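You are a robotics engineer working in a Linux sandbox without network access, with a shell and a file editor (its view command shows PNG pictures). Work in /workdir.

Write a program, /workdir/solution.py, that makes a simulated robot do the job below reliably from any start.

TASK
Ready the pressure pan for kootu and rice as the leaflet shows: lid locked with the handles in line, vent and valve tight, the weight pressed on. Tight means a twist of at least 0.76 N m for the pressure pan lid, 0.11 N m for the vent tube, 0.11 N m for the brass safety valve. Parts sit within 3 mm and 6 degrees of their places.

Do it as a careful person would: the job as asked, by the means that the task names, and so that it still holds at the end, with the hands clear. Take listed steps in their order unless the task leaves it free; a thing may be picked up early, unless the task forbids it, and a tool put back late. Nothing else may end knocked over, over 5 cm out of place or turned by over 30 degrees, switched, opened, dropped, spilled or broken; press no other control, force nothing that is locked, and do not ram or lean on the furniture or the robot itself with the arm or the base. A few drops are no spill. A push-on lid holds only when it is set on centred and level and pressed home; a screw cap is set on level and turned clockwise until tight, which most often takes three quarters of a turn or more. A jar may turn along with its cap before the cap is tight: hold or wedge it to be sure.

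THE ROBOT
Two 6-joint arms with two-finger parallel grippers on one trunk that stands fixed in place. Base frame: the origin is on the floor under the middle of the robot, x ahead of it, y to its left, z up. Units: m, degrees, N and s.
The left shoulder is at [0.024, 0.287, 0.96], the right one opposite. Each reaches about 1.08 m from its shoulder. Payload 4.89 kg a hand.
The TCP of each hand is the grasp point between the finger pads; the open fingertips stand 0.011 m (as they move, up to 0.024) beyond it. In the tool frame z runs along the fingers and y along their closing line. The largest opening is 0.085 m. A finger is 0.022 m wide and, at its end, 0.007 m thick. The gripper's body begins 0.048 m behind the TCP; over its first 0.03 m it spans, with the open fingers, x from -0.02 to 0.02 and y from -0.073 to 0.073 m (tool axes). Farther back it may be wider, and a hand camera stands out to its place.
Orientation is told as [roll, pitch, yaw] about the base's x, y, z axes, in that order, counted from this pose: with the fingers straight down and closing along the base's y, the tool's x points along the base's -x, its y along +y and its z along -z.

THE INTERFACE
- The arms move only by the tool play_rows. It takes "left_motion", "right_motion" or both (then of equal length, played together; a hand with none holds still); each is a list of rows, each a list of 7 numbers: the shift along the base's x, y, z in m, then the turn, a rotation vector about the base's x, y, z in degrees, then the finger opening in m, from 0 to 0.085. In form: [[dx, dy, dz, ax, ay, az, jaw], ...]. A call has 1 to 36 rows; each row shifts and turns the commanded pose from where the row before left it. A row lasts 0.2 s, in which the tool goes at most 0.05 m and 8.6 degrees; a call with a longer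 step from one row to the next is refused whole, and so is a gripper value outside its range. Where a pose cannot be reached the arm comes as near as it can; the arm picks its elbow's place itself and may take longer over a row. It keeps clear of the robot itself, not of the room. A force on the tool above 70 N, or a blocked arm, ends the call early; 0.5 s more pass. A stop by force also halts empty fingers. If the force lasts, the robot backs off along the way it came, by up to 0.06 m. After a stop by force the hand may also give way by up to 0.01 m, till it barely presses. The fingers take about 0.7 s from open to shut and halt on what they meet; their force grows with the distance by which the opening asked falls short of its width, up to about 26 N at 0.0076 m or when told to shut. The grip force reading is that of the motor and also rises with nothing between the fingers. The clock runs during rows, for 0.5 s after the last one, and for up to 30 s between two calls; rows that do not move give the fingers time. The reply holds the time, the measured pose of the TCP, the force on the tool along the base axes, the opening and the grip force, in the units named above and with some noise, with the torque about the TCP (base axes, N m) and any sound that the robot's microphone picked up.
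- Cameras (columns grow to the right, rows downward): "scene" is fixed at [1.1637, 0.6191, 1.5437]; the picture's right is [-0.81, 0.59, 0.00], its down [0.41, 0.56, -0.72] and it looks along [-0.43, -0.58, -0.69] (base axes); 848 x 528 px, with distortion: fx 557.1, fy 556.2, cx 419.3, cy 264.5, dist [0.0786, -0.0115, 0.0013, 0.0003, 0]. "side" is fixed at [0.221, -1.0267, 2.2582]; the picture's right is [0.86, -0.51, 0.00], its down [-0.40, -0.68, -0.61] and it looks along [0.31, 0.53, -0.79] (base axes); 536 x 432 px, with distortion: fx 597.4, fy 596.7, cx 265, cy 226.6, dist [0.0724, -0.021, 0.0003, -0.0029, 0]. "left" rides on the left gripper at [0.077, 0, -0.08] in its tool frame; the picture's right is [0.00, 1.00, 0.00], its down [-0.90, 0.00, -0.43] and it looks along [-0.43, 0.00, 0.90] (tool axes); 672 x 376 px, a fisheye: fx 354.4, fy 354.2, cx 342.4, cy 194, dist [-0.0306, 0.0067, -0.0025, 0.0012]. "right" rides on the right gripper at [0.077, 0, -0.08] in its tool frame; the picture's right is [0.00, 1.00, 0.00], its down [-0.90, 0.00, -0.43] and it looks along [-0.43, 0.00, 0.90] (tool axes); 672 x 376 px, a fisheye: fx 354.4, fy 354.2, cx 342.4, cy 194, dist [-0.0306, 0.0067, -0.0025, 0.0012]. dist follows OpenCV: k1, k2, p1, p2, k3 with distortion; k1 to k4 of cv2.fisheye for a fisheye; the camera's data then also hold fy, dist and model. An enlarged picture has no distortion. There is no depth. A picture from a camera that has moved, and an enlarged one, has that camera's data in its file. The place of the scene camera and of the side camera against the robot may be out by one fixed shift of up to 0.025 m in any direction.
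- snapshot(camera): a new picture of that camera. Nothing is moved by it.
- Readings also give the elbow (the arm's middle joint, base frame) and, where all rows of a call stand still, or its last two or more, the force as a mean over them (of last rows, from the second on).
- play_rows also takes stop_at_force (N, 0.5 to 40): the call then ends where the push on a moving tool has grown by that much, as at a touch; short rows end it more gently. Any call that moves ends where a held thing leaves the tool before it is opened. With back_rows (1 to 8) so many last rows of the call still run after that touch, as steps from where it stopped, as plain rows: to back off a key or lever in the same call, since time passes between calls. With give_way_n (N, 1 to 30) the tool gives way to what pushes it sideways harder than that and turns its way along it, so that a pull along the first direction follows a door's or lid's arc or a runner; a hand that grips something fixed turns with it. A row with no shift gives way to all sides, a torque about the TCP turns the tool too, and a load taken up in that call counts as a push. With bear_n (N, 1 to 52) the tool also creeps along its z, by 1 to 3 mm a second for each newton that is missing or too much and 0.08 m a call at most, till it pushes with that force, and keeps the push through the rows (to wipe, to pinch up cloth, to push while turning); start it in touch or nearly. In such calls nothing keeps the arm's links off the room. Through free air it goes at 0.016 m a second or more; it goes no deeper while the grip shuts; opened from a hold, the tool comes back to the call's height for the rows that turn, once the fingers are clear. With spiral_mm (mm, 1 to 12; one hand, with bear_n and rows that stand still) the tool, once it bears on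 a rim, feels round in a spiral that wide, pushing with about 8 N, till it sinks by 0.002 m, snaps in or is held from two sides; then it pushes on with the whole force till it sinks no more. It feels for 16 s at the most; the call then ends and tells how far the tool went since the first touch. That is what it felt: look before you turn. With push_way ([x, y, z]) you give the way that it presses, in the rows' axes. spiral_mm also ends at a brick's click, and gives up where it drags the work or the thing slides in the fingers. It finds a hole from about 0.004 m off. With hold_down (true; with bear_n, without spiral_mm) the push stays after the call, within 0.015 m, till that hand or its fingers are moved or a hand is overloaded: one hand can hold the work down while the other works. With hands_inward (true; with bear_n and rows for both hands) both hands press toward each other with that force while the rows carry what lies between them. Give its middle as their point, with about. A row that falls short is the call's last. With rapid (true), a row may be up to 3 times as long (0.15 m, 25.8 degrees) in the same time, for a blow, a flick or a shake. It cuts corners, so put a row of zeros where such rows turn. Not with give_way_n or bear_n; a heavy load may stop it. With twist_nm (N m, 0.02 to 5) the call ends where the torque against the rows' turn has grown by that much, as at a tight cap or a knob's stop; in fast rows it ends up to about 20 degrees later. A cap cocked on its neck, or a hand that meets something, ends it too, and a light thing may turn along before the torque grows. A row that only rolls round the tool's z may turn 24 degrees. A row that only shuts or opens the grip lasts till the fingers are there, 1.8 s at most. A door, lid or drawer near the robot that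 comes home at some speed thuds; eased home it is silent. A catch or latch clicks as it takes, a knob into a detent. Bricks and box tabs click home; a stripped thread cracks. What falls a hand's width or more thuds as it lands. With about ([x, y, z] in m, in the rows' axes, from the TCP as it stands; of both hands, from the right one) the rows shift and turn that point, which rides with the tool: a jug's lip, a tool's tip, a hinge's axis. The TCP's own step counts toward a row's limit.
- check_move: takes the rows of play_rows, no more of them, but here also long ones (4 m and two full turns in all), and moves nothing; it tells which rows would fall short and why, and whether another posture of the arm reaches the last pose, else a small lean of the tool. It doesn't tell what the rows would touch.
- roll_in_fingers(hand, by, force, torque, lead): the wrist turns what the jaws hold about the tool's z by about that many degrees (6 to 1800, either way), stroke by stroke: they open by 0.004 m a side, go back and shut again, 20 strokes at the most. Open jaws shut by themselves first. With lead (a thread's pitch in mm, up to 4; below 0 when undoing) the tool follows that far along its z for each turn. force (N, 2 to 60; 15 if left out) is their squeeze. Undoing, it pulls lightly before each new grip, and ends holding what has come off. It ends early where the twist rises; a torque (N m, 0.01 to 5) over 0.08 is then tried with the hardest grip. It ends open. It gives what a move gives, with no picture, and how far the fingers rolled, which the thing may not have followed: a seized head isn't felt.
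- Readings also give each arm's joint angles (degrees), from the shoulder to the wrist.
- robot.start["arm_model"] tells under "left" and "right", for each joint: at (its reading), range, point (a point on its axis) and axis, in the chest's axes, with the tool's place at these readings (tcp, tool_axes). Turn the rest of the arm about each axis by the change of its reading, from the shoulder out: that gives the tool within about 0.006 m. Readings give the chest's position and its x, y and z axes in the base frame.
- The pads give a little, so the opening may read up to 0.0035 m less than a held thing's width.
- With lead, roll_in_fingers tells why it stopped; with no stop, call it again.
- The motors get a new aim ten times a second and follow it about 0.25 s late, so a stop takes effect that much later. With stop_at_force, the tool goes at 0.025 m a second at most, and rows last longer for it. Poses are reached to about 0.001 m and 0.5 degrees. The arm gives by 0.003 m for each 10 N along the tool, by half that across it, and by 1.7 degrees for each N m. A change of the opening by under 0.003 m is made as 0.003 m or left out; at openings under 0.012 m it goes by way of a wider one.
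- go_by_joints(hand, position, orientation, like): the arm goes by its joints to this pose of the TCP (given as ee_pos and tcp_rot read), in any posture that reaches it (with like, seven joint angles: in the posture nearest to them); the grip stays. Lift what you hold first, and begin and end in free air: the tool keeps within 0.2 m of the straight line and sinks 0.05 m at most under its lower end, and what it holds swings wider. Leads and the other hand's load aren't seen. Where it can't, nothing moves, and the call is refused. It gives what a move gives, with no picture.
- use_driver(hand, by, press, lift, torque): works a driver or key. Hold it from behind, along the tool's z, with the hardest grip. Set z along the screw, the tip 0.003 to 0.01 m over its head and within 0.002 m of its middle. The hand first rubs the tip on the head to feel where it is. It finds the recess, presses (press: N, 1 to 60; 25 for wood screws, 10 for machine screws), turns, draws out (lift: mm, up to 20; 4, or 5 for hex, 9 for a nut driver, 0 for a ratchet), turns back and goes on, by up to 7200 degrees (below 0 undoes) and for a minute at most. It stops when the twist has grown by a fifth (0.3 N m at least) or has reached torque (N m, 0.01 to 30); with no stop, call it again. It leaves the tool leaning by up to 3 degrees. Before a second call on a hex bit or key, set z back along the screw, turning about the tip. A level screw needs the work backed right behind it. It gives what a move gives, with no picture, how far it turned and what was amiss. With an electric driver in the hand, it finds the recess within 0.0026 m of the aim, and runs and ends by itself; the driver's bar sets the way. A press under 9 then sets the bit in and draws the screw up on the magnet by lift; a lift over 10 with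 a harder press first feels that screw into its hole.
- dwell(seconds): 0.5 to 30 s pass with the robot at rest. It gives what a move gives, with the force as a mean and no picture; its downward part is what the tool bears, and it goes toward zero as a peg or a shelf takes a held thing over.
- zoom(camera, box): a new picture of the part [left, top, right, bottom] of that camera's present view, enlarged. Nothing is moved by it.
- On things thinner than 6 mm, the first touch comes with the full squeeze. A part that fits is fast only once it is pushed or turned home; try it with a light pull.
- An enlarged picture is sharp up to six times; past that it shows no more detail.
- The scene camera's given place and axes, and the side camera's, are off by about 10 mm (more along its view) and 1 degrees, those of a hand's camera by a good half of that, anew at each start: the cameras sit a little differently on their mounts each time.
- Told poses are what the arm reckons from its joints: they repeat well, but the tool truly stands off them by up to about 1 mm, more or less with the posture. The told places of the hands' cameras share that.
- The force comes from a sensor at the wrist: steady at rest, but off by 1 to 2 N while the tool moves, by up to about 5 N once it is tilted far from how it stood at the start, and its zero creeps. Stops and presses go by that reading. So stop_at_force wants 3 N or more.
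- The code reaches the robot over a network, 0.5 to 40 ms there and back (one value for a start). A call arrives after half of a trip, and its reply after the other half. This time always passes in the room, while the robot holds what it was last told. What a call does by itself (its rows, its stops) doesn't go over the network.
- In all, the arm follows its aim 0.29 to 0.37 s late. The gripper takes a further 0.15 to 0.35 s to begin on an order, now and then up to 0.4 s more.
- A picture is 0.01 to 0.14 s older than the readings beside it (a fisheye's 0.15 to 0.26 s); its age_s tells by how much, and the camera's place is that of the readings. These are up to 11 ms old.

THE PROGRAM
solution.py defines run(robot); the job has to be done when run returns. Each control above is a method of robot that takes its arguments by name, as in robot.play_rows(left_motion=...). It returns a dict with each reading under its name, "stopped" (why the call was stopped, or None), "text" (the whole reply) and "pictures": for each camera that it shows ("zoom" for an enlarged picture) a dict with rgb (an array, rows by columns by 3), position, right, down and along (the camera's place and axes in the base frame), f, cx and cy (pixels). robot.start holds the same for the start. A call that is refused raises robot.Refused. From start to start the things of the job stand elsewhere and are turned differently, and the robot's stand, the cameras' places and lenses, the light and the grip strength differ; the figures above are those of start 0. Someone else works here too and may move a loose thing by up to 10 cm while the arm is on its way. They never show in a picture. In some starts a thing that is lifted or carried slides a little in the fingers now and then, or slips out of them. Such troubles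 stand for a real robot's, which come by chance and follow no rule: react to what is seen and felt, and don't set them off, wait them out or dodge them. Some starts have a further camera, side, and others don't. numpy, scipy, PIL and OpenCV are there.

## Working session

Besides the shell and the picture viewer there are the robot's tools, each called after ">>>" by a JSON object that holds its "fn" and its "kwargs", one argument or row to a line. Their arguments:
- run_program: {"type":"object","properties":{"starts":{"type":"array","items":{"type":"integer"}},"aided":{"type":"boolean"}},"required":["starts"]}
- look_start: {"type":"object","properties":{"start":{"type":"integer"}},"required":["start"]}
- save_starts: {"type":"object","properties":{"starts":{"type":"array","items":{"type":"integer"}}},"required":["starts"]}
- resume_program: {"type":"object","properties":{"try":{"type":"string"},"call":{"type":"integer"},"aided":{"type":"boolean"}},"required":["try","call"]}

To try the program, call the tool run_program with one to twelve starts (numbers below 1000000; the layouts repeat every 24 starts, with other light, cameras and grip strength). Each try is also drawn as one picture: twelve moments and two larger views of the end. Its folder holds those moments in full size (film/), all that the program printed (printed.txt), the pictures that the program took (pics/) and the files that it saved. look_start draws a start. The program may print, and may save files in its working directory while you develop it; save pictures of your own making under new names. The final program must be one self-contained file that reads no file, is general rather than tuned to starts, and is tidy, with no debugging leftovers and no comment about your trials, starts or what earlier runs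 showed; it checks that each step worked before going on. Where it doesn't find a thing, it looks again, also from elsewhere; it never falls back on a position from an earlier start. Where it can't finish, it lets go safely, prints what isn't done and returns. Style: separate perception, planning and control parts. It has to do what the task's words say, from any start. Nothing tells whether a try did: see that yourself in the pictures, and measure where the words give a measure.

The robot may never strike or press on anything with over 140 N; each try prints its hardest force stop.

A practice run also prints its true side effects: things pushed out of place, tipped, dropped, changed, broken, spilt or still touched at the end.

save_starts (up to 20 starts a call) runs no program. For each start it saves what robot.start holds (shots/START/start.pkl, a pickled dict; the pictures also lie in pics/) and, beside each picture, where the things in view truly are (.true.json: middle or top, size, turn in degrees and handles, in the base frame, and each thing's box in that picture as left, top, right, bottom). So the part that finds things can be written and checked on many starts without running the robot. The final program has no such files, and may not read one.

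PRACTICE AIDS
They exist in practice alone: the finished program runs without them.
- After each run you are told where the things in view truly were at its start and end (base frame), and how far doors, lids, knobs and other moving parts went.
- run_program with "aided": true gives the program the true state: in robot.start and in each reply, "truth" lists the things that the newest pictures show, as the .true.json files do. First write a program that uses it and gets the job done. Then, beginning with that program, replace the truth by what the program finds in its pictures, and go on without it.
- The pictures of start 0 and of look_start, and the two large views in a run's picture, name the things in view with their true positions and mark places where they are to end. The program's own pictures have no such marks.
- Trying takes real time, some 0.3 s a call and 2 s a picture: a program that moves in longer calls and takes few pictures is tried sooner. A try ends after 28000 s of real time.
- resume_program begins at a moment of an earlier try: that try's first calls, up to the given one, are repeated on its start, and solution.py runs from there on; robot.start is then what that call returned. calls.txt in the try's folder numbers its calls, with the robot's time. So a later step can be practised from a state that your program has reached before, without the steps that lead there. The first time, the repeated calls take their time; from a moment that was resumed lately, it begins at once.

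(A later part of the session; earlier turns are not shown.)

```bash
cd /workdir && cat src/2_shapes.py src/4_planning.py
```

```text
# ======================================================================================
# The shapes of the things: each in its own frame, z up from its foot, x along its handle
# ======================================================================================

TABLE_Z = 0.740
TRAY_Z = 0.744


class Ring:
    """A level circular edge.

    side: keep only the half near (1) or far from (-1) the eye; gap: the angle left out at a handle.
    """

    def __init__(self, radius, z, x=0.0, y=0.0, side=0, count=None, gap=0.0):
        self.radius, self.middle, self.side = radius, vec(x, y, z), side
        self.round = x == 0 and y == 0 and side <= 0
        count = count or int(np.clip(radius * 4000, 16, 120))
        angles = np.radians(gap / 2 + (np.arange(count) + 0.5) * (360 - gap) / count)
        self.outward = np.c_[np.cos(angles), np.sin(angles), np.zeros(count)]

    def samples(self, eye):
        outward = self.outward[self.side * (self.outward @ (eye - self.middle) - self.radius) >= 0]
        return self.middle + self.radius * outward, np.cross(UP, outward)


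class Flanks:
    """The two outlines of an upright cylinder."""

    round = False

    def __init__(self, radius, low, high, x=0.0):
        self.radius, self.x = radius, x
        self.heights = np.linspace(low, high, max(4, int((high - low) / 0.0025)))

    def samples(self, eye):
        bearing = np.arctan2(eye[1], eye[0] - self.x)
        spread = np.arccos(min(1.0, self.radius / np.hypot(eye[0] - self.x, eye[1])))
        points = np.array([[self.x + self.radius * np.cos(a), self.radius * np.sin(a), z]
                           for a in (bearing - spread, bearing + spread) for z in self.heights])
        return points, np.tile(UP, (len(points), 1))


class Line:
    """Straight edges through a row of corners."""

    round = False

    def __init__(self, corners, spacing=0.004):
        corners = np.array(corners, float)
        points, tangents = [], []
        for a, b in zip(corners[:-1], corners[1:]):
            count = max(2, int(norm(b - a) / spacing))
            points += [a + (b - a) * (k + 1) / (count + 1) for k in range(count)]
            tangents += [unit(b - a)] * count
        self.fixed = np.array(points), np.array(tangents)

    def samples(self, eye):
        return self.fixed


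def polar(radius, angle, z):
    return turn_z(angle) @ vec(radius, 0, z)


def circlet(radius, z, count=8):
    return np.array([polar(radius, 360 * k / count, z) for k in range(count)])


def mirrored(corners):
    return [Line(corners), Line(np.array(corners) * [1, -1, 1])]


class Shape:
    """What a thing looks like.

    edges: its sharp edges; colours: (colour, points) that hold however it is turned about z;
    marks: the same for points that turn with it; period: the turn after which it looks alike;
    columns: upright cylinders (x, radius, top) that hold it.
    """

    def __init__(self, name, radius, height, edges, colours=(), marks=(), period=0,
                 rest_z=TRAY_Z, pivot_z=None, columns=None):
        self.name, self.radius, self.height, self.edges = name, radius, height, edges
        self.colours = [(colour, np.array(points, float)) for colour, points in colours]
        self.marks = [(colour, np.array(points, float)) for colour, points in marks]
        self.period, self.rest_z, self.small = period, rest_z, radius < 0.03
        self.columns = columns or [(0, radius, height)]
        self.pivot = vec(0, 0, height / 2 if pivot_z is None else pivot_z)

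    def samples(self, eye, round_only=False):
        found = [edge.samples(eye) for edge in self.edges if edge.round or not round_only]
        return np.concatenate([f[0] for f in found]), np.concatenate([f[1] for f in found])


def pan_shape():
    z, edges = 0.112, [Ring(0.0841, 0.112)]
    for lug in range(0, 360, 60):
        edges += [Line([polar(0.0968, lug + a, z) for a in np.linspace(-15.4, 8.6, 7)]),
                  Line([polar(0.0898, lug + a, z) for a in np.linspace(12, 41, 7)]),
                  Line([polar(0.0968, lug + 8.6, z), polar(0.0898, lug + 11.4, z)], 0.0012),
                  Line([polar(0.0968, lug - 15.4, z), polar(0.0898, lug - 18.4, z)], 0.0012)]
    handle = [(x, y, 0.106) for x in np.linspace(0.115, 0.215, 6) for y in (-0.009, 0.009)]
    return Shape("pressure pan", 0.097, z, edges, [("plain", circlet(0.087, z, 12))],
                 [("black", handle)], period=360, rest_z=TABLE_Z, pivot_z=z,
                 columns=[(0, 0.097, z)] + [(x, 0.02, 0.108) for x in np.linspace(0.11, 0.215, 6)])


def trivet_shape():
    z, edges = 0.007, [Ring(0.0788, 0.0068), Ring(0.0635, 0.0068, count=40)]
    for radius, count in ((0.016, 6), (0.033, 12), (0.050, 18)):
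        edges += [Ring(0.0036, z, x, y, count=8) for x, y, _ in circlet(radius, z, count)]
    grips = [(x, y, 0.095) for x in (-0.072, 0.072) for y in (-0.006, 0, 0.006)]
    return Shape("trivet", 0.079, 0.100, edges, [("plain", circlet(0.073, z, 12))],
                 [("black", grips)], period=180, pivot_z=z)


def inner_pan_shape(name, colour):
    food = np.vstack([circlet(0.003, 0.031, 3), circlet(0.022, 0.031, 5), circlet(0.045, 0.031)])
    return Shape(name, 0.066, 0.044, [Ring(0.0662, 0.0436), Ring(0.0643, 0.0442)],
                 [(colour, food), ("not black", circlet(0.004, 0.025, 5))], pivot_z=0.044)


def stud_edges(boss, stud, top, x=0.0, z=0.0):
    return [Ring(boss, z, x), Flanks(stud, z + 0.003, z + top - 0.002, x),
            Ring(stud - 0.0009, z + top, x)]


VENT_SEAT = vec(0, 0, 0.0378)
VALVE_SEAT = vec(-0.050, 0, 0.036)


def lid_shape():
    edges = [Ring(0.0996, 0.0123, gap=32)]
    edges += stud_edges(0.0118, 0.004, 0.0118, VENT_SEAT[0], VENT_SEAT[2])
    edges += stud_edges(0.0134, 0.005, 0.0116, VALVE_SEAT[0], VALVE_SEAT[2])
    edges += mirrored([(0.082, 0.0246, 0.030), (0.099, 0.0241, 0.0298), (0.118, 0.0199, 0.029),
                       (0.136, 0.0172, 0.0283), (0.162, 0.0145, 0.026)])
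    handle = [(x, y, 0.028) for x in np.linspace(0.09, 0.21, 6) for y in (-0.009, 0.009)]
    return Shape("lid", 0.101, 0.050, edges, [("plain", circlet(0.088, 0.015, 12))],
                 [("black", handle)], period=360,
                 columns=[(0, 0.101, 0.020), (0, 0.078, 0.038), (0, 0.006, 0.05), (-0.05, 0.006, 0.05)]
                 + [(x, 0.022, 0.032) for x in np.linspace(0.1, 0.215, 6)])


def washer_edges(outer, inner):
    return [Ring(outer, 0.0005, side=1), Ring(outer, 0.0015, side=-1),
            Ring(inner, 0.0015, side=1, count=24), Ring(inner, 0.0005, side=-1, count=24)]


def washer_shape(name, colour, outer, inner):
    return Shape(name, outer, 0.002, washer_edges(outer, inner),
                 [(colour, circlet((outer + inner) / 2, 0.002)),
                  ("not " + colour, np.vstack([circlet(outer + 0.004, 0.002), circlet(0, 0.002)]))],
                 rest_z=0.753)


def vent_shape():
    edges = [Ring(0.003, 0.042, count=24), Ring(0.0013, 0.042), Flanks(0.0046, 0.015, 0.038),
             Line([polar(0.0099, a, 0.013) for a in range(0, 361, 60)], 0.0012)]
    top = np.vstack([circlet(0.0068, 0.013), circlet(0.002, 0.042, 3)])
    return Shape("vent tube", 0.0098, 0.042, edges,
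                 [("steel", top), ("not steel", circlet(0.017, 0.013))], period=60)


PAN = pan_shape()
TRIVET = trivet_shape()
RICE = inner_pan_shape("rice pan", "steel")
CABBAGE = inner_pan_shape("cabbage pan", "green")
COVER = Shape("cover", 0.067, 0.023, [Ring(0.0669, 0.006, side=-1), Ring(0.0087, 0.021, side=-1)],
              [("black", circlet(0.004, 0.023, 5)), ("plain", circlet(0.058, 0.007, 12))], pivot_z=0.007)
LID = lid_shape()
RED_WASHER = washer_shape("red washer", "red", 0.01096, 0.0043)
BLACK_WASHER = washer_shape("black washer", "black", 0.01296, 0.0053)
VENT = vent_shape()
VALVE = Shape("safety valve", 0.0125, 0.016,
              [Ring(0.00292, 0.0158, count=40), Ring(0.0123, 0.0132), Ring(0.0122, 0.004, side=1)],
              [("brass", circlet(0.0075, 0.015)), ("not brass", circlet(0.019, 0.012))])
WEIGHT = Shape("weight", 0.0115, 0.046,
               [Ring(0.0108, 0.0444), Ring(0.0109, 0.0271, side=1), Ring(0.0109, 0.025, side=1),
                Flanks(0.011, 0.032, 0.044), Flanks(0.0113, 0.002, 0.024)],
               [("black", np.vstack([circlet(0.007, 0.046), circlet(0, 0.046)])),
                ("not black", circlet(0.019, 0.040))])
VENT_STUD = Shape("vent stud", 0.012, 0.012, stud_edges(0.0118, 0.004, 0.0118))
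VALVE_STUD = Shape("valve stud", 0.0135, 0.012, stud_edges(0.0134, 0.005, 0.0116))
HANDLE_END = [("black", grid([0.232], span(0.008, 0.008), [0.096, 0.100, 0.104])),
              ("not black", grid([0.232], [-0.026, 0.026], [0.096, 0.100, 0.104]))]
SEATS = {VENT_STUD: VENT_SEAT, VALVE_STUD: VALVE_SEAT}


# ======================================================================================
# Planning: reach, grips, routes and where the pan has to stand
# ======================================================================================

ARM_BASES = {"left": vec(0.06, 0.42), "right": vec(0.06, -0.42)}
CAMERA_PLACE = vec(0.077, 0, -0.08)
YAW_LIMIT = 122
LID_FOOT = 0.105                  # the height of the closed lid's foot above the pan's
WEIGHT_FOOT = 0.0205              # that of the weight's foot above the vent tube's


def spare_reach(side, p):
    """How much farther out an upright hand could go at that height."""
    stretch = np.sqrt(max(0.817 ** 2 - (p[2] - 0.718) ** 2, 0)) + 0.1
    return np.hypot(stretch, 0.134) - norm(p[:2] - ARM_BASES[side])


def within_reach(side, pose, spare=0.006):
    """The pose, drawn in toward the shoulder as far as an upright hand needs."""
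    short = max(0.0, spare - spare_reach(side, pose.p))
    return pose.shifted(np.r_[unit(ARM_BASES[side] - pose.p[:2]) * short, 0])


def upright(tool):
    """A tool pose with its axes swapped so that z points up and the yaw is the hand's."""
    return Pose(tool.p, tool.R @ FINGERS_DOWN)


def viewing_pose(target, distance, yaw=0.0, slant=0.0, ahead=17.0, aside=0.0):
    """The tool pose whose camera sees the target so many degrees off the fingers' direction."""
    pose = hand_pose([0, 0, 0], yaw, slant)
    sight = turn([aside, -ahead, 0]) @ UP
    return pose.shifted(target - pose @ (CAMERA_PLACE + distance * sight))


class Grip:
    """How a thing is held: the fingertips' place and the hand's yaw in the thing's frame.

    opening, release: the fingers' gap before and after; hover: the height of the last look;
    sag: how far the thing's own weight may tip it in the fingers;
    droop: how much lower it may come to hang if it slides.
    """

    def __init__(self, tips, width, opening, release, hover, yaw=0.0, sag=0.0, droop=0.006):
        self.tool = hand_pose(vec(*tips) + UP * fingertip(width), yaw)
        self.pinch = Pose(UP * (fingertip(width) - 0.006))      # in the tool's axes
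        self.width, self.opening, self.release = width, opening, release
        self.hover, self.sag, self.droop = hover, sag, droop


WALL_GRIP = Grip((0, -0.0645, 0.031), 0.0038, 0.022, 0.0125, 0.030, sag=6, droop=0.036)
GRIPS = {TRIVET: Grip((-0.0645, 0, 0.086), 0.0221, 0.040, 0.031, 0.030, sag=1.5, droop=0.02),
         RICE: WALL_GRIP,
         CABBAGE: WALL_GRIP,
         COVER: Grip((0, 0, 0.0115), 0.0174, 0.036, 0.030, 0.030),
         LID: Grip((-0.0255, 0, 0.0390), 0.0582, 0.075, 0.072, 0.028, yaw=90, sag=1.5, droop=0.012),
         RED_WASHER: Grip((0, 0, -0.0058), 0.0221, 0.036, 0.032, 0.024),
         BLACK_WASHER: Grip((0, 0, -0.0058), 0.0259, 0.040, 0.036, 0.024),
         VENT: Grip((0, 0, 0.002), 0.0189, 0.034, 0.028, 0.048),
         VALVE: Grip((0, 0, 0.0025), 0.0250, 0.040, 0.034, 0.026),
         WEIGHT: Grip((0, 0, 0.028), 0.0221, 0.038, 0.036, 0.030)}
LID_HANDLE_GRIP = Grip((0.094, 0, 0.017), 0.0499, 0.062, 0.064, 0.035, yaw=180)
PAN_HANDLE_WIDTH = 0.0317
PAN_HANDLE_TOOL = hand_pose((0.207, 0, 0.087), 180, 70) @ Pose(-UP * fingertip(PAN_HANDLE_WIDTH))


def hand_hull(opening):
    """Points on the underside of the fingers, knuckles, body and camera, in the tool's axes."""
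    tip, half = fingertip(opening), opening / 2

    def both(*ys):
        return np.r_[ys, np.negative(ys)]

    return np.vstack([grid(both(0.011), both(half, half + 0.014), [tip]),
                      grid(span(0.02, 0.02), both(0, half + 0.015, half + 0.03), [tip - 0.040]),
                      grid(span(0.04, 0.02), span(0.06, 0.02), [tip - 0.066]),
                      grid([0.06, 0.08, 0.1], span(0.04, 0.02), [-0.060])])


def columns(shape, pose):
    """A thing as upright cylinders: rows of x, y, radius and top."""
    return np.array([[*(pose @ vec(x, 0, 0))[:2], radius, pose.p[2] + top]
                     for x, radius, top in shape.columns])


def underside(shape):
    return np.vstack([circlet(radius * share, 0, max(6, int(300 * radius * share))) + [x, 0, 0]
                      for x, radius, _ in shape.columns for share in (0.5, 1.0)])


def headroom(points, obstacles, margin):
    """How far the points could sink before one comes within the margin of an obstacle."""
    near = norm(points[:, None, :2] - obstacles[:, :2]) < obstacles[:, 2] + margin
    return np.where(near, points[:, 2:] - obstacles[:, 3], 1.0).min(initial=1.0)


def clear_above(pose, hull, obstacles):
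    return pose.raised(max(0.0, 0.012 - headroom(pose @ hull, obstacles, 0.015)))


def best_turn(side, shape, pose, obstacles, liked_yaw):
    """Among the poses in which a thing looks alike, the one whose grip suits the hand best."""
    grip, step = GRIPS[shape], shape.period or 15
    hull = hand_hull(grip.opening)

    def cost(option):
        tool = option @ grip.tool
        yaw = upright(tool).yaw
        tight = sum(headroom(tool @ hull, obstacles, m) < 0.003 for m in (0.002, 0.006, 0.012, 0.02))
        short = max(0.0, 0.02 - spare_reach(side, tool.p + UP * grip.hover))
        return 1e4 * (abs(yaw) > YAW_LIMIT) + 150 * tight + 2e4 * short + abs(yaw - liked_yaw)

    first = pose if shape.period else pose @ level_pose([0, 0, 0], -pose.yaw)
    return min((first @ level_pose([0, 0, 0], a) for a in range(0, 360, step)), key=cost)


def posture(tool, near_yaw=0.0):
    """A tool pose as place, lean and yaw, in which motions are straight."""
    pose = upright(tool)
    return np.r_[pose.p, swing(pose.R[:, 2]), near_yaw + wrap(pose.yaw - near_yaw)]


def pose_of(state):
    return Pose(state[:3], turn(state[3:6]) @ turn_z(state[6]) @ FINGERS_DOWN)


def route(side, start, yaw, goal, hull, obstacles):
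    """Waypoints that lead up, across at a height that clears the obstacles, and down."""
    z = max(start.p[2], goal.p[2])
    ends = posture(start.at_height(z), yaw), posture(goal.at_height(z))
    z = max(clear_above(pose_of(state), hull, obstacles).p[2] for state in np.linspace(*ends, 30))
    return [within_reach(side, end.at_height(z)) for end in (start, goal)
            if z > end.p[2] + 0.002] + [goal]


def path_rows(start, yaw, waypoints, stride, sweep):
    """The steps (shift, turn) along the waypoints, eased in and out on each stretch."""
    rows, here, last = [], posture(start, yaw), start
    for waypoint in waypoints:
        change = posture(waypoint) - here
        length = max(norm(change[:3]) / stride, (norm(change[3:6]) + abs(change[6])) / sweep)
        shares = np.r_[0.5, np.ones(int(length)), 0.5] if length > 0.5 else np.ones(1)
        for share in np.cumsum(shares) / shares.sum():
            pose = pose_of(here + share * change)
            rows.append(np.r_[pose.p - last.p, turn_vector(pose.R @ last.R.T)])
            last = pose
        here = here + change
    return rows


def levelled(shape, pose):
    """The level pose nearest to a fitted one."""
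    return level_pose(pose @ shape.pivot - shape.pivot, pose.yaw)


def on_table(shape, pose, eye):
    """The level pose on the table that lies on the same line of sight as a fitted one."""
    sight, level = pose @ shape.pivot - eye, levelled(shape, pose)
    return level.shifted(sight * (TABLE_Z - level.p[2]) / sight[2])


def dipped(seat, angle, height):
    """An inner pan with only its far side down on its seat, and its axis over the seat at that height."""
    pose = seat.turned(turn(-angle * seat.R[:, 0]), seat.p + UP * height)
    return pose.raised(seat.p[2] - (pose @ vec(0, 0.062, 0))[2])


def leaning_in(pose):
    """An inner pan's pose as turned about its gripped rim, so that the hand leans off the pan's wall."""
    return pose.turned(turn(-2.5 * pose.R[:, 0]), pose @ vec(0, -0.0645, 0.036))


def room_in_pan(pan, tool):
    """The shift that keeps the fingers off the pan's wall."""
    outward = (tool.p - pan.p) * [1, 1, 0]
    return -unit(outward) * max(0.0, norm(outward) - 0.063)


def nudging_pose(rice, direction):
    """The shut hand inside the rice pan, leaning off the pan's wall, and its free way to the rice pan's."""
    bearing = np.degrees(np.arctan2(direction[1], direction[0]))
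    yaw = wrap(bearing, 180)
    slant = 14 if abs(yaw - bearing) < 1 else -14
    way, half_finger, wall = 0.006, 0.0108, 0.0638
    tips = rice @ vec(0, 0, 0.036) + direction * (wall - half_finger - way)
    return hand_pose(tips, yaw, slant) @ Pose(-UP * fingertip(0)), way


def reach_lacking(pan):
    """By how much the hands fall short of working upright, with some reach to spare, on a pan there."""
    return max(0.010 - spare_reach("left", pan @ vec(VALVE_SEAT[0], 0, 0.21)),
               0.012 - spare_reach("right", pan @ vec(0, 0, 0.18)), 0.0)


def work_place(pan, places, seen, wood, tray):
    """The nearest pose of the pan, on the table and off the trays, that both hands reach upright."""
    lane = np.abs(places[:, 1] - pan.p[1]) < 0.11
    edge = np.percentile(places[wood & lane, 0], 0.5)
    best, least = pan, np.inf
    for shift in grid(np.arange(0, -0.33, -0.005), span(0.13, 0.005), [0]):
        pose = pan.shifted(shift)
        near = norm(places[:, :2] - pose.p[:2]) < 0.099
        if pose.p[0] < edge + 0.07 or (tray & near).sum() > 2:
            continue
        cost = 20 * reach_lacking(pose) + norm(shift * [1, 1.5, 0])
        if cost < least:
            best, least = pose, cost
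    return best
```

```bash
cd /workdir && cat src/1_geometry.py src/5_control.py; cat dev/tab.py dev/off.py dev/hook.py build.py lg.sh dev/ed.py
```

```text
"""Ready the pressure pan as its leaflet shows.

The trivet, the rice pan, the cabbage pan and the cover go in; the lid is set on and turned home;
then come the red washer, the vent tube, the black washer, the safety valve and the weight.

Parts of this file: geometry, the shapes of the things, perception, planning, control, the job.
Units: m, degrees, N, s.
"""
from collections import Counter
from functools import cached_property

import cv2
import numpy as np
from scipy.optimize import least_squares
from scipy.spatial.transform import Rotation


class Trouble(Exception):
    """A step did not come out as it should."""


class Slip(Trouble):
    """A held thing has left the fingers at that pose."""

    def __init__(self, shape, pose):
        super().__init__(f"the {shape.name} slipped out of the fingers")
        self.shape, self.pose = shape, pose


# ======================================================================================
# Geometry
# ======================================================================================

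UP = np.array([0.0, 0.0, 1.0])
FINGERS_DOWN = np.diag([-1.0, 1.0, -1.0])


def vec(*values):
    return np.array(values, float)


def norm(v):
    return np.linalg.norm(v, axis=-1)


def unit(v):
    return v / (np.linalg.norm(v, axis=-1, keepdims=True) + 1e-12)


def turn(rotation_vector):
    return Rotation.from_rotvec(rotation_vector, degrees=True).as_matrix()


def turn_vector(matrix):
    return Rotation.from_matrix(matrix).as_rotvec(degrees=True)


def turn_z(angle):
    return turn([0, 0, angle])


def wrap(angle, period=360.0):
    return (angle + period / 2) % period - period / 2


def swing(direction):
    """The rotation vector of the least turn that takes UP to a direction."""
    axis = np.cross(UP, direction)
    return unit(axis) * np.degrees(np.arctan2(norm(axis), direction[2]))


class Pose:
    """A place p and axes R (as columns)."""

    def __init__(self, p, R=None):
        self.p = np.array(p, float)
        self.R = np.eye(3) if R is None else R

    def __matmul__(self, other):
        if isinstance(other, Pose):
            return Pose(self.p + self.R @ other.p, self.R @ other.R)
        return self.p + np.asarray(other, float) @ self.R.T

    def inverse(self):
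        return Pose(-self.R.T @ self.p, self.R.T)

    def shifted(self, shift):
        return Pose(self.p + shift, self.R)

    def raised(self, height):
        return self.shifted(UP * height)

    def at_height(self, z):
        return self.raised(z - self.p[2])

    def turned(self, matrix, about):
        return Pose(about + matrix @ (self.p - about), matrix @ self.R)

    @property
    def yaw(self):
        level = turn(-swing(self.R[:, 2])) @ self.R
        return np.degrees(np.arctan2(level[1, 0], level[0, 0]))

    @property
    def tilt(self):
        return norm(swing(self.R[:, 2]))


def level_pose(p, yaw=0.0):
    return Pose(p, turn_z(yaw))


def hand_pose(p, yaw=0.0, slant=0.0):
    """A tool pose with the fingers down, then slanted forward and turned about the vertical."""
    return Pose(p, turn_z(yaw) @ turn([0, -slant, 0]) @ FINGERS_DOWN)


def apart(a, b):
    """The level distance between two poses."""
    return norm((a.p - b.p)[:2])


def fingertip(opening):
    """How far the fingertips stand beyond the TCP; they swing on links of 57.5 mm."""
    return np.sqrt(0.0575 ** 2 - (opening / 2 - 0.0057) ** 2) - 0.0334


def grid(*axes):
    return np.stack(np.meshgrid(*axes, indexing="ij"), -1).reshape(-1, len(axes))


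def span(half, step):
    count = int(round(half / step))
    return np.arange(-count, count + 1) * step


# ======================================================================================
# Control: one hand with its camera
# ======================================================================================

class Hand:
    def __init__(self, robot, side):
        self.robot, self.side, self.heard = robot, side, ""
        self.read(robot.start)
        self.jaw = min(self.width, 0.085)
        self.lens = robot.start["pictures"].get(side) or robot.snapshot(camera=side)["pictures"][side]
        self.mount = self.pose.inverse() @ told_pose(self.lens)
        self.correction, self.calibrated = Pose([0, 0, 0]), False
        self.holds, self.load = None, None      # the shape in the fingers, its pose in the tool's axes

    def read(self, reply):
        side = self.side
        angles = Rotation.from_euler("xyz", reply[side + "_tcp_rot"], degrees=True)
        self.pose = Pose(reply[side + "_ee_pos"], angles.as_matrix() @ FINGERS_DOWN)
        self.width = reply[side + "_grip_width"]
        self.force = vec(*reply.get(side + "_mean force", reply[side + "_force"]))
        self.torque = vec(*reply[side + "_wrist_torque"])
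        self.heard += str(reply.get("heard") or "")
        joints = reply[side + "_joint angles"]
        self.wound = (joints[-1] - joints[0]) * (1 if side == "left" else -1)
        return reply

    def call(self, control, **arguments):
        return self.read(getattr(self.robot, control)(**arguments))

    def play(self, rows, **options):
        """Play steps (shift, turn) at the present opening; gives why they were stopped, if so."""
        rows = [[*map(float, row), float(self.jaw)] for row in rows]
        for first in range(0, len(rows), 36):
            reply = self.call("play_rows", **{self.side + "_motion": rows[first:first + 36]}, **options)
            if reply["stopped"]:
                return reply["stopped"]
        return None

    def rest(self, count=2, **options):
        return self.play(np.zeros((count, 6)), **options)

    def go(self, *waypoints, stride=0.045, sweep=8.0):
        """Move through free air."""
        if self.holds:
            stride = min(stride, 0.03)
        for way in (waypoints, waypoints[-1:]):
            stopped = self.play(path_rows(self.pose, self.wound, way, stride, sweep) + [np.zeros(6)] * 2)
            self.feel_load()
            if stopped or norm(self.pose.p - way[-1].p) < 0.002:
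                break
        if stopped or norm(self.pose.p - waypoints[-1].p) > 0.004:
            raise Trouble(f"the {self.side} hand did not get there ({stopped or 'out of reach'})")

    def settle(self, pose):
        """Come down onto a place again till the level miss is slight; the arm ignores tiny steps."""
        for slight in (0.0003, 0.0004, 0.0005, 0.0006):
            miss = (pose.p - self.pose.p) * [1, 1, 0]
            if norm(miss) < slight:
                break
            up, down = np.r_[0.8 * miss + UP * 0.003, 0, 0, 0], vec(0, 0, -0.001, 0, 0, 0)
            self.play([up, down, down, down, np.zeros(6)])

    def rise(self, height):
        self.go(within_reach(self.side, self.pose.raised(height)), stride=0.015)

    def feel(self, shift, force=4.0, stride=0.005, first=()):
        """Shift slowly; tells whether something was met on the way."""
        count = int(norm(shift) / stride) + 1
        rows = [*first] + [np.r_[shift / count, 0, 0, 0]] * count
        goal = self.pose.p + sum(rows)[:3]
        stopped = self.play(rows, stop_at_force=force)
        self.feel_load()
        if not stopped and norm(self.pose.p - goal) > 0.005:
            raise Trouble(f"the {self.side} hand did not get there (out of reach)")
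        return stopped is not None

    def lower_to(self, place, force=4.0, stride=0.005):
        """Sink slowly to a height or to a pose right below; tells whether something was met."""
        if not isinstance(place, Pose):
            return self.feel(UP * (place - self.pose.p[2]), force, stride)
        shift = place.p - self.pose.p
        return self.feel(UP * shift[2], force, stride, [np.r_[shift[:2], 0, 0, 0, 0]])

    def touch_down(self, depth):
        if not self.lower_to(self.pose.p[2] - depth, 3, 0.001):
            raise Trouble(f"the {self.side} hand felt nothing under it")

    def swivel(self, axis_point, angle, sweep=2.0, **options):
        """Turn about the vertical through a point."""
        count = int(abs(angle) / sweep) + 1
        about = [*map(float, (axis_point - self.pose.p)[:2]), 0.0]
        return self.play([vec(0, 0, 0, 0, 0, angle / count)] * count + [np.zeros(6)] * 3,
                         about=about, **options)

    def twist_about(self, axis_point, free_force):
        """The torque on the tool about the vertical through a point."""
        return (self.torque + np.cross(self.pose.p - axis_point, self.force - free_force))[2]

    def open(self, opening):
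        self.jaw, self.holds, self.load = opening, None, None
        self.rest()

    def shut(self, shape, pose, width):
        """Close the fingers on a thing at that pose, and make sure that they hold it."""
        self.jaw = 0.0
        self.rest(3)
        if abs(self.width - width) > min(0.003, 0.6 * width):
            raise Trouble(f"the fingers missed the {shape.name}")
        self.holds, self.load, self.held_width = shape, self.pose.inverse() @ pose, self.width

    def feel_load(self):
        if self.holds and self.width < self.held_width - min(0.005, 0.6 * self.held_width):
            slip = Slip(self.holds, self.pose @ self.load)
            self.holds, self.load = None, None
            raise slip

    def hull(self):
        points = hand_hull(max(self.width, self.jaw))
        if self.holds not in GRIPS:
            return points
        return np.vstack([points, self.load @ underside(self.holds) + UP * GRIPS[self.holds].droop])

    def look(self, point=None, radius=None):
        """A view from the hand's camera: all of it, or enlarged around a point."""
        if point is None:
            picture = self.robot.snapshot(camera=self.side)["pictures"][self.side]
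        else:
            sight = (self.pose @ self.mount @ self.correction).inverse() @ point
            size = vec(*self.lens["rgb"].shape[1::-1])
            half = np.clip(self.lens["f"] * np.arctan2(radius, norm(sight)), 56, size[1] / 2)
            middle = np.clip(to_pixels(self.lens, sight), half, size - half)
            box = [int(round(v)) for v in (*(middle - half), *(middle + half))]
            picture = self.robot.zoom(camera=self.side, box=box)["pictures"]["zoom"]
        return View(picture, self.correction, self.pose, self.width)


"""tab.py who|* SHAPE|* RUN... : logged fits"""
import sys; sys.path.insert(0,'/workdir/dev')
from off import *
def runs(args):
    out=[]
    for a in args:
        out+= [a] if '.' in a else [f"{a}.{d.split('start')[-1]}" for d in sorted(glob.glob(f'/workdir/runs/{int(a):03d}_start*')) if glob.glob(d+'/dev.pkl')]
    return out
if __name__=='__main__':
  for r in runs(sys.argv[3:]):
    for f in load(r):
        if f['kind']=='candidates' or (sys.argv[1]!='-' and f['who'] not in sys.argv[1].split(',')) or (sys.argv[2]!='-' and f['shape'] not in sys.argv[2].split(',')): continue
        print(f['id'],f['who'],f['shape'],'e%.2f c%.2f t%.1f'%(f['e'],f['c'],f['pose'].tilt),'p',np.round(f['pose'].p*1e3).astype(int),'dg',np.round((f['pose'].p-f['guess'].p)*1e3,1),'err',f['truth'] and np.round((f['pose'].p-f['truth'].p)*1e3,1))
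"""offline tools: from off import *; F=load(run); views(F[i]); overlay(...)"""
import pickle,glob,sys,time
sys.path.insert(0,'/workdir')
from mont import mont
exec(''.join(open(f).read() for f in sorted(glob.glob('/workdir/src/[1234]_*.py'))))
np.set_printoptions(precision=2,suppress=True,linewidth=200)
def rundir(r):
    a,_,b=str(r).partition('.'); return sorted(glob.glob(f'/workdir/runs/{int(a):03d}_start{b or "*"}'))[0]
def load(r):
    d=rundir(r); F=pickle.load(open(d+'/dev.pkl','rb'))['fits']
    for i,f in enumerate(F):
        f['dir']=d; f['id']=f'{r}#{i}'
        for k in ('guess','pose','truth'): f[k]=f[k] and Pose(*f[k])
    return F
def shape_of(f): return globals()[f['shape']]
import json
_J={}
def picfile(d,pic):
    key=lambda c: np.r_[np.array(c['position'])*1000,np.array(c['right'])*100,c['f'],c['cx'],c['cy']]
    if d not in _J:
        fs=sorted(x for x in glob.glob(d+'/pics/*.json') if 'true' not in x); _J[d]=(fs,np.array([key(json.load(open(x))) for x in fs]))
    fs,K=_J[d]; e=norm(K-key(pic)); ok=[x[:-4]+'png' for x,q in zip(fs,e) if q<e.min()+1e-6]
    return ([x for x in ok if pic.get('file','?') in x] or ok)[-1]
def views(f):
    out=[]
    for v in f['views']:
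        pic=dict(v['pic']); pic['rgb']=cv2.imread(picfile(f['dir'],pic))[:,:,::-1].copy()
        w=View(pic,Pose([0,0,0]),Pose(*v['tool']),v['opening']); w.camera=Pose(*v['camera'])
        w.blocked=np.unpackbits(v['blocked'])[:w.blocked.size].reshape(w.blocked.shape); out.append(w)
    return out
def overlay(v,shape,pose,scale=2,crop=True,gamma=0.75):
    im=cv2.resize(v.picture['rgb'][:,:,::-1],None,fx=scale,fy=scale,interpolation=cv2.INTER_CUBIC)
    im=(255*(im/255.)**gamma).astype(np.uint8)
    P,T,_=v.outline(shape,pose)
    if not len(P): return im
    slack=0.9+0.00012/v.pixel_size(pose.p); _,o,s=v.edge_offsets(P,T,slack); uv=(v.project(P)+.5)*scale-.5
    for q,ok in zip(uv,(abs(o)<slack)&(s>0.9)): cv2.circle(im,tuple(int(round(x*4)) for x in q),6,(0,255,0) if ok else (0,0,255),-1,cv2.LINE_AA,2)
    if crop:
        c=(uv.max(0)+uv.min(0))/2; h=(uv.max(0)-uv.min(0)).max()/2*1.15+10
        im=im[max(0,int(c[1]-h)):int(c[1]+h),max(0,int(c[0]-h)):int(c[0]+h)]
    return im
if __name__=='__main__':
    cols,w=int(sys.argv[1]),int(sys.argv[2]); ims=[];L=[]
    for a in sys.argv[3:]:
        r,ids=a.split(':'); F=load(r)
        for i in ids.split(','):
            f=F[int(i)]
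            for v in views(f)[-2:]: ims.append(overlay(v,shape_of(f),f['pose'])); L.append(f"{f['id']} {f['shape']} {f['e']:.2f}")
    mont(ims,cols,w,'/workdir/tmp/a.png',L)


# ---------------------------------------------------------------- DEV HOOK
import pickle, time, sys, base64, traceback
np.set_printoptions(precision=1, suppress=True, linewidth=220)
NAMES = {'pressure pan': PAN, 'lifting trivet': TRIVET, 'rice pan': RICE, 'cabbage pan': CABBAGE, 'flat pan cover': COVER,
         'pressure pan lid': LID, 'red washer': RED_WASHER, 'black washer': BLACK_WASHER, 'vent tube': VENT,
         'brass safety valve': VALVE, 'small whistle weight': WEIGHT}
SHAPES = {k: v for k, v in list(globals().items()) if isinstance(v, Shape)}
KEY = {v: k for k, v in SHAPES.items()}
class D:
    calls = 0; pics = 0; truth = {}; fits = []; depth = 0; states = {}; lines = []; clock = 0; events = []
def log(*a):
    D.lines.append(f'[{D.calls} {D.clock:.0f}s] ' + ' '.join(str(x) for x in a))
def true_pose(shape):
    t = D.truth.get(shape)
    if not t: return None
    z = t['foot_top_z'][0] if t.get('tilt', 0) < 1 else t['centre'][2] - shape.height / 2
    return level_pose(vec(*t['centre'][:2], z) - turn_z(t['yaw']) @ vec({PAN: .0666, LID: .0645}.get(shape, 0), 0, 0), t['yaw'])
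class Spy:
    def __init__(s, robot):
        s.robot = robot; s.start = robot.start; s.Refused = robot.Refused; s.note(robot.start)
    def note(s, r):
        D.clock = r.get('clock', D.clock); out = []
        for t in r.get('truth') or []:
            sh = NAMES.get(t['name'])
            if sh:
                o = D.truth.get(sh); D.truth[sh] = t
                if o and (o['centre'] != t['centre'] or o['yaw'] != t['yaw'] or o.get('tilt') != t.get('tilt')):
                    out.append(f"{KEY[sh]}{true_pose(sh).p * 1000} y{t['yaw']:.0f} t{t.get('tilt')}")
        return ' '.join(out)
    def __getattr__(s, name):
        def f(**k):
            r = getattr(s.robot, name)(**k); D.calls += 1; moved = s.note(r)
            if name in ('zoom', 'snapshot'):
                D.pics += 1
                for key, p in r['pictures'].items(): p['file'] = '%03d_%s' % (D.pics, key)
                if moved: log('   ', moved)
                return r
            h = k.get('hand') or ('left' if 'left_motion' in k else 'right')
            if h + '_ee_pos' not in r: return r
            ex = {a[:40]: str(v)[:150] for a, v in r.items() if not a.startswith(('stopped in', 'left_', 'right_', 'chest', 'text', 'clock', 'truth', 'pictures', 'arm_model', 'left joints', 'right joints')) and v is not None}
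            if 'as was asked' in ex.get('stopped', ''): ex['stopped'] = 'touch'
            fr = sys._getframe(); st = []
            while fr:
                st.append(fr.f_code.co_name); fr = fr.f_back
            st = [x for x in st if x not in ('f', 'call', 'play', 'rest', 'feel')][:2]
            opts = {a: v for a, v in k.items() if 'motion' not in a and a not in ('about', 'hand')}
            log(h[0].upper(), '<'.join(st), opts or '', np.array(r[h + '_ee_pos']) * 1000, np.array(r[h + '_tcp_rot']), 'w%.1f' % (r[h + '_grip_width'] * 1000),
                'F', np.array(r.get(h + '_mean force', r[h + '_force'])), 'T', r[h + '_wrist_torque'], ex or '', '=>' if moved else '', moved)
            return r
        return f
def spy_fit(fn, kind):
    def g(views, shape, guess, *a, **k):
        D.depth += 1; t0 = time.time()
        try: fit = fn(views, shape, guess, *a, **k)
        finally: D.depth -= 1
        if D.depth == 0:
            vs = views if isinstance(views, list) else [views]
            for f in (fit[:2] if isinstance(fit, list) else [fit]):
                t = true_pose(shape)
                g0 = guess if isinstance(guess, Pose) else f.pose
                D.fits.append(dict(kind=kind, shape=KEY[shape], guess=(g0.p, g0.R), args=[x for x in a if not isinstance(x, Pose)], pose=(f.pose.p, f.pose.R), truth=t and (t.p, t.R), e=f.edges, c=f.colours,
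                                   who=sys._getframe(1).f_code.co_name,
                                   views=[dict(pic={q: w for q, w in v.picture.items() if q != 'rgb'}, camera=(v.camera.p, v.camera.R), tool=(v.tool.p, v.tool.R), opening=v.opening,
                                               blocked=np.packbits(v.blocked)) for v in vs]))
                log(f'   #{len(D.fits) - 1} {kind} {KEY[shape]}', vs[-1].picture.get('file'), f.pose.p * 1000, 'y%.1f t%.1f e%.2f c%.2f' % (f.pose.yaw, f.pose.tilt, f.edges, f.colours),
                    'dg', (f.pose.p - g0.p) * 1000, ('err %s %.1f' % ((f.pose.p - t.p) * 1000, wrap(f.pose.yaw - t.yaw, shape.period or 1e-9))) if t else '', '%.1fs' % (time.time() - t0))
        return fit
    return g
for _n in SPIED:
    globals()[_n] = spy_fit(globals()[_n], _n)
_cal = calibrate
def calibrate(*a):
    r = _cal(*a); log('   CAL', r[0].p * 1000, np.round(turn_vector(r[0].R), 2).tolist(), r[1].p * 1000, 'misfit %.2f' % (r[2] * 1000)); return r
def freeze(x):
    if isinstance(x, Shape): return ('S', KEY[x])
    if isinstance(x, Pose): return ('P', x.p, x.R)
    if isinstance(x, Counter): return ('C', [(freeze(k), v) for k, v in x.items()])
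    if isinstance(x, dict): return ('D', [(freeze(k), freeze(v)) for k, v in x.items()])
    if isinstance(x, set): return ('T', [freeze(v) for v in x])
    return ('V', x)
def thaw(x):
    return {'S': lambda: SHAPES[x[1]], 'P': lambda: Pose(x[1], x[2]), 'D': lambda: {thaw(k): thaw(v) for k, v in x[1]},
            'C': lambda: Counter({thaw(k): v for k, v in x[1]}), 'T': lambda: {thaw(v) for v in x[1]}, 'V': lambda: x[1]}[x[0]]()
_attempt, _steps, _run, _print = Job.attempt, Job.steps, run, print
def print(*a):
    log('!!!', *a); D.events.append(f'{D.step}@{D.calls}: ' + ' '.join(map(str, a))[:110])
class Enough(Exception): pass
def attempt(self, *a, **k):
    D.step += 1
    D.states[D.step] = (D.calls, [{k: freeze(v) for k, v in vars(o).items() if k not in ('robot', 'left', 'right', 'lens', 'mount')} for o in (self, self.left, self.right)])
    if D.step >= STOP: raise Enough()
    log('==== STEP', D.step, _steps(self)[D.step][0]); return _attempt(self, *a, **({'tries': TRIES} if TRIES else {}))
def steps(self):
    D.step = -1
    if RESUME:
        for o, st in zip((self, self.left, self.right), pickle.loads(base64.b64decode(RESUME[1]))):
            vars(o).update({k: thaw(v) for k, v in st.items()})
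        D.step = RESUME[0] - 1
        return _steps(self)[RESUME[0]:]
    return _steps(self)
Job.attempt, Job.steps = attempt, steps
def run(robot):
    t0 = time.time()
    if RESUME: D.calls = RESUME[2]
    try: _run(Spy(robot))
    except Enough: pass
    except Exception: log(traceback.format_exc()); D.events.append(traceback.format_exc()[-700:])
    open('log.txt', 'w').write('\n'.join(D.lines) + '\n'); pickle.dump(dict(fits=D.fits, states=D.states), open('dev.pkl', 'wb'))
    _print('\n'.join(D.events[-8:]), f'| calls {D.calls} pics {D.pics} {time.time() - t0:.0f}s')
#!/usr/bin/env python3
"""build.py [final] [stop=N] [tries=N] [resume=RUN:STEP]"""
import sys,glob,pickle,base64
o=dict(a.split('=') if '=' in a else (a,1) for a in sys.argv[1:])
s=''.join(open(f).read().rstrip('\n')+'\n\n\n' for f in sorted(glob.glob('/workdir/src/*.py'))).rstrip('\n')+'\n'
if 'final' not in o:
    res=None
    if 'resume' in o:
        r,k=o['resume'].split(':'); a,_,b=r.partition('.'); d=sorted(glob.glob(f'/workdir/runs/{int(a):03d}_start{b or "*"}'))[0]
        c,st=pickle.load(open(d+'/dev.pkl','rb'))['states'][int(k)]; res=(int(k),base64.b64encode(pickle.dumps(st)).decode(),c); print('resume',d.split('/')[-1],'call',c)
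    s+=f"\nSPIED=[n for n in ('locate','refine','candidates','held_pose','resting_pose') if n in globals()]; STOP={o.get('stop',99)}; TRIES={o.get('tries',0)}; RESUME={res!r}\n"+open('/workdir/dev/hook.py').read()
    if 'inject' in o: s+=open('/workdir/dev/%s.py'%('inject' if o['inject']==1 else o['inject'])).read()
open('/workdir/solution.py','w').write(s); compile(s,'s','exec')
#!/bin/bash
# lg.sh RUN [fromstep] [tostep]  : compact log
a=${1%%.*}; b=${1#*.}; [ "$a" = "$1" ] && b="*"; d=$(ls -d runs/$(printf %03d $a)_start$b | head -1)
awk -v a=${2:-0} -v b=${3:-${2:-99}} '/==== STEP/{s=$5} s>=a && s<=b' $d/log.txt | { [ -z "$ALL" ] && grep -v -e candidates -e 'go<move' || cat; } | sed -E 's/ +/ /g; s/\[ /[/g; s/ \]/]/g; s/\. / /g; s/\.\]/]/g; s/stop_at_force/sf/; s/'"'"'//g' | { [ -z "$TQ" ] && sed -E 's/ T \[[^]]*\]//' || cat; }
def sub(p,a,b,new):
    s=open(p).read(); i=s.index(a); j=s.index(b,i+1) if b else len(s); open(p,'w').write(s[:i]+new+s[j:])
def rep(p,a,b):
    s=open(p).read(); assert a in s,a; open(p,'w').write(s.replace(a,b))
G,S,P,PL,C,T=['/workdir/src/'+x+'.py' for x in ('1_geometry','2_shapes','3_perception','4_planning','5_control','6_task')]
H='/workdir/dev/hook.py'
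```

```bash
cd /workdir && cp -r src src_024 && ./lg.sh 24.69 3 3 | head -40 | cut -c1-260
```

```text
[57 130s] ==== STEP 3 the rice pan on the trivet
[59 136s] #38 resting_pose RICE 022_zoom [765.9 -436.9 744.5] y0.0 t0.0 e0.85 c0.93 dg [-2.8 -6.5 0.5] err [0.9 -0.9 0.5] -0.0 0.3s
[61 139s] #39 refine RICE 023_right [765.7 -436.9 744.6] y0.0 t0.2 e0.72 c0.93 dg [-0.1 -0 0.2] err [0.7 -0.9 0.6] 0.0 0.1s
[61 139s] #40 locate RICE 023_right [765.3 -437.4 744.6] y0.0 t0.1 e0.69 c0.93 dg [-0.5 -0.5 -0] err [0.3 -1.4 0.6] -0.0 0.1s
[62 141s] R lower_to<grasp {sf: 4.0} [765.7 -501.9 799.4] [0 0 0.1] w21.6 F [0.1 -0.2 0.5] 
[63 143s] R shut<grasp [765.7 -501.9 799.4] [0 0 0.1] w3.6 F [0.4 -0 0.7] => RICE[764 -437 744] y-85 t0
[64 145s] R go<rise [765.7 -501.7 824.1] [-0.4 0 0.1] w3.6 F [-0.1 -0.1 -3.4] => RICE[764 -437 767] y-85 t1
[66 151s] #41 held_pose RICE 024_right [800.8 23.5 868.8] y-1.1 t1.5 e0.65 c0.90 dg [-0.1 -0.5 -1.6] err [1.8 -0.5 -0.2] 0.0 3.1s
[66 151s] #42 locate PAN 024_right [800.6 23.4 740.5] y179.0 t0.1 e0.89 c0.47 dg [-0.7 -0.3 0.5] err [0.1 -0.4 0.5] 0.0 0.1s
[67 155s] R go<lower_into_pan [801.2 -32.4 945.8] [-11.6 1.3 -1.4] w3.6 F [-0.1 -0.6 -3.8] => RICE[800 24 877] y-86 t13
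[68 160s] R lower_to<lower_into_pan {sf: 5} [802.1 -34.2 843] [-11.6 1.3 -1.4] w3.6 F [-0.1 -0.2 -3.2] => RICE[801 22 774] y-86 t13
[69 162s] R lower_to<lower_into_pan {sf: 3} [801.7 -32.8 833.6] [-11.6 1.3 -1.4] w3.6 F [0.2 -0.4 -3.2] => RICE[801 23 765] y-86 t13
[70 164s] R open<leave [801.7 -32.7 833.8] [-11.6 1.3 -1.4] w12.8 F [0.3 -0.5 -0.8] => RICE[801 22 752] y-86 t0
[71 166s] R go<back_out_of_pan [801.2 -32.6 890.2] [-11.6 1.3 -1.4] w12.8 F [-0.1 -0.3 -0.2] 
[72 168s] R go<back_out_of_pan [801.6 -32.8 900.6] [-0.1 -0.4 -1.3] w12.8 F [0.3 0.1 0.1] 
[74 170s] #43 resting_pose PAN 025_zoom [800.8 23.6 740.7] y178.8 t0.1 e0.85 c0.86 dg [-0.5 -0.2 0.7] err [0.3 -0.3 0.7] -0.2 0.5s
[74 170s] #44 refine PAN 025_zoom [800.8 23.6 740.9] y178.8 t0.1 e0.87 c0.86 dg [-0 0 0.2] err [0.2 -0.2 0.9] -0.2 0.0s
[76 176s] #45 locate RICE 026_zoom [811.1 18.4 755.8] y-1.2 t0.0 e0.28 c0.36 dg [9.9 -4.8 3.8] err [10.1 -3.6 3.8] -0.0 0.3s
[76 176s] !!! Trouble: the rice pan is not seen in the pan.
[77 178s] R go<rise [784.5 -22.1 1042.1] [-0.1 17.8 -109.7] w85.2 F [0.2 0.3 0.2] 
[79 182s] #46 resting_pose PAN 027_zoom [801 23.6 740.7] y178.8 t0.1 e0.87 c0.86 dg [-0 -0 0.7] err [0.4 -0.3 0.7] -0.2 0.5s
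[79 182s] #47 refine PAN 027_zoom [801 23.6 740.9] y178.8 t0.1 e0.89 c0.86 dg [0 0 0.2] err [0.4 -0.2 0.9] -0.2 0.0s
[81 185s] #48 resting_pose RICE 028_zoom [801.8 21.6 752.4] y-0.0 t0.9 e0.75 c0.19 dg [0.3 -1.8 8.4] err [0.8 -0.4 0.4] 0.0 1.0s
[85 193s] #51 resting_pose RICE 030_zoom [888.6 394.7 744.1] y-45.0 t0.0 e0.21 c0.23 dg [6.1 15.1 0.1] err [87.6 372.7 -7.9] 0.0 0.9s
[87 195s] #52 resting_pose RICE 031_zoom [829.3 376.3 744.1] y-45.0 t0.0 e0.14 c0.90 dg [-14.9 13.5 0.1] err [28.3 354.3 -7.9] 0.0 0.9s
[91 206s] #55 resting_pose RICE 033_zoom [1083.1 -88.2 744.1] y-75.0 t0.0 e0.18 c0.93 dg [18 -7.6 0.1] err [282.1 -110.2 -7.9] 0.0 0.9s
[97 220s] #60 resting_pose RICE 036_zoom [1179.5 92.5 756.1] y-60.1 t8.1 e0.30 c0.92 dg [20 -13.3 12.1] err [378.5 70.5 4.1] -0.0 0.9s
[99 222s] #61 resting_pose RICE 037_zoom [1093.2 13.1 744] y-60.0 t0.0 e0.15 c0.90 dg [18.2 10.5 -0] err [292.2 -8.9 -8] -0.0 1.0s
[105 235s] #66 resting_pose RICE 040_zoom [923.3 -407.7 754.6] y-0.1 t13.1 e0.24 c0.26 dg [5.9 4.7 10.6] err [122.3 -429.7 2.6] -0.0 0.9s
[113 253s] #73 resting_pose RICE 044_zoom [1060.9 134.5 744] y-60.0 t0.0 e0.14 c0.93 dg [18.1 0.2 -0] err [259.9 112.5 -8] 0.0 1.1s
[115 256s] #74 resting_pose RICE 045_zoom [841 400.8 739.9] y-45.0 t0.0 e0.12 c0.77 dg [-18.2 -0.1 -4.1] err [40 378.8 -12.1] -0.0 1.7s
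[117 261s] #75 resting_pose RICE 046_zoom [1096.8 -173.3 740] y-105.0 t0.0 e0.12 c0.93 dg [16.9 -9.1 -4] err [295.8 -195.3 -12] 0.0 1.0s
[119 264s] #76 resting_pose RICE 047_zoom [949.2 69.8 744] y-60.0 t0.0 e0.12 c0.44 dg [17.9 6 -0] err [148.2 47.8 -8] -0.0 0.9s
[121 267s] #77 resting_pose RICE 048_zoom [1083.8 -58.3 744.1] y-75.0 t0.0 e0.17 c0.93 dg [7.3 10.6 0.1] err [282.8 -80.3 -7.9] 0.0 1.0s
[123 271s] #78 resting_pose RICE 049_zoom [831 363.9 744] y-45.0 t0.0 e0.14 c0.86 dg [-7.4 18.4 -0] err [30 341.9 -8] -0.0 1.9s
[125 277s] #79 resting_pose RICE 050_zoom [549 -525 744] y-0.0 t0.0 e0.10 c0.28 dg [-11.5 -18.6 0] err [-252 -547 -8] -0.0 1.3s
[127 281s] #80 resting_pose RICE 051_zoom [930.3 -439.1 744.1] y0.0 t0.0 e0.17 c0.22 dg [14.9 -11.8 0.1] err [129.3 -461.1 -7.9] 0.0 1.1s
[129 285s] #81 resting_pose RICE 052_zoom [799.9 -770.3 744] y0.0 t0.0 e0.07 c0.89 dg [2.8 -14.5 0] err [-1.1 -792.3 -8] 0.0 0.9s
[131 290s] #82 resting_pose RICE 053_zoom [554.4 -166.7 740] y0.0 t0.0 e0.09 c0.21 dg [-18.2 6.1 -4] err [-246.6 -188.7 -12] 0.0 1.0s
[131 290s] !!! Trouble: the rice pan was not found.
```

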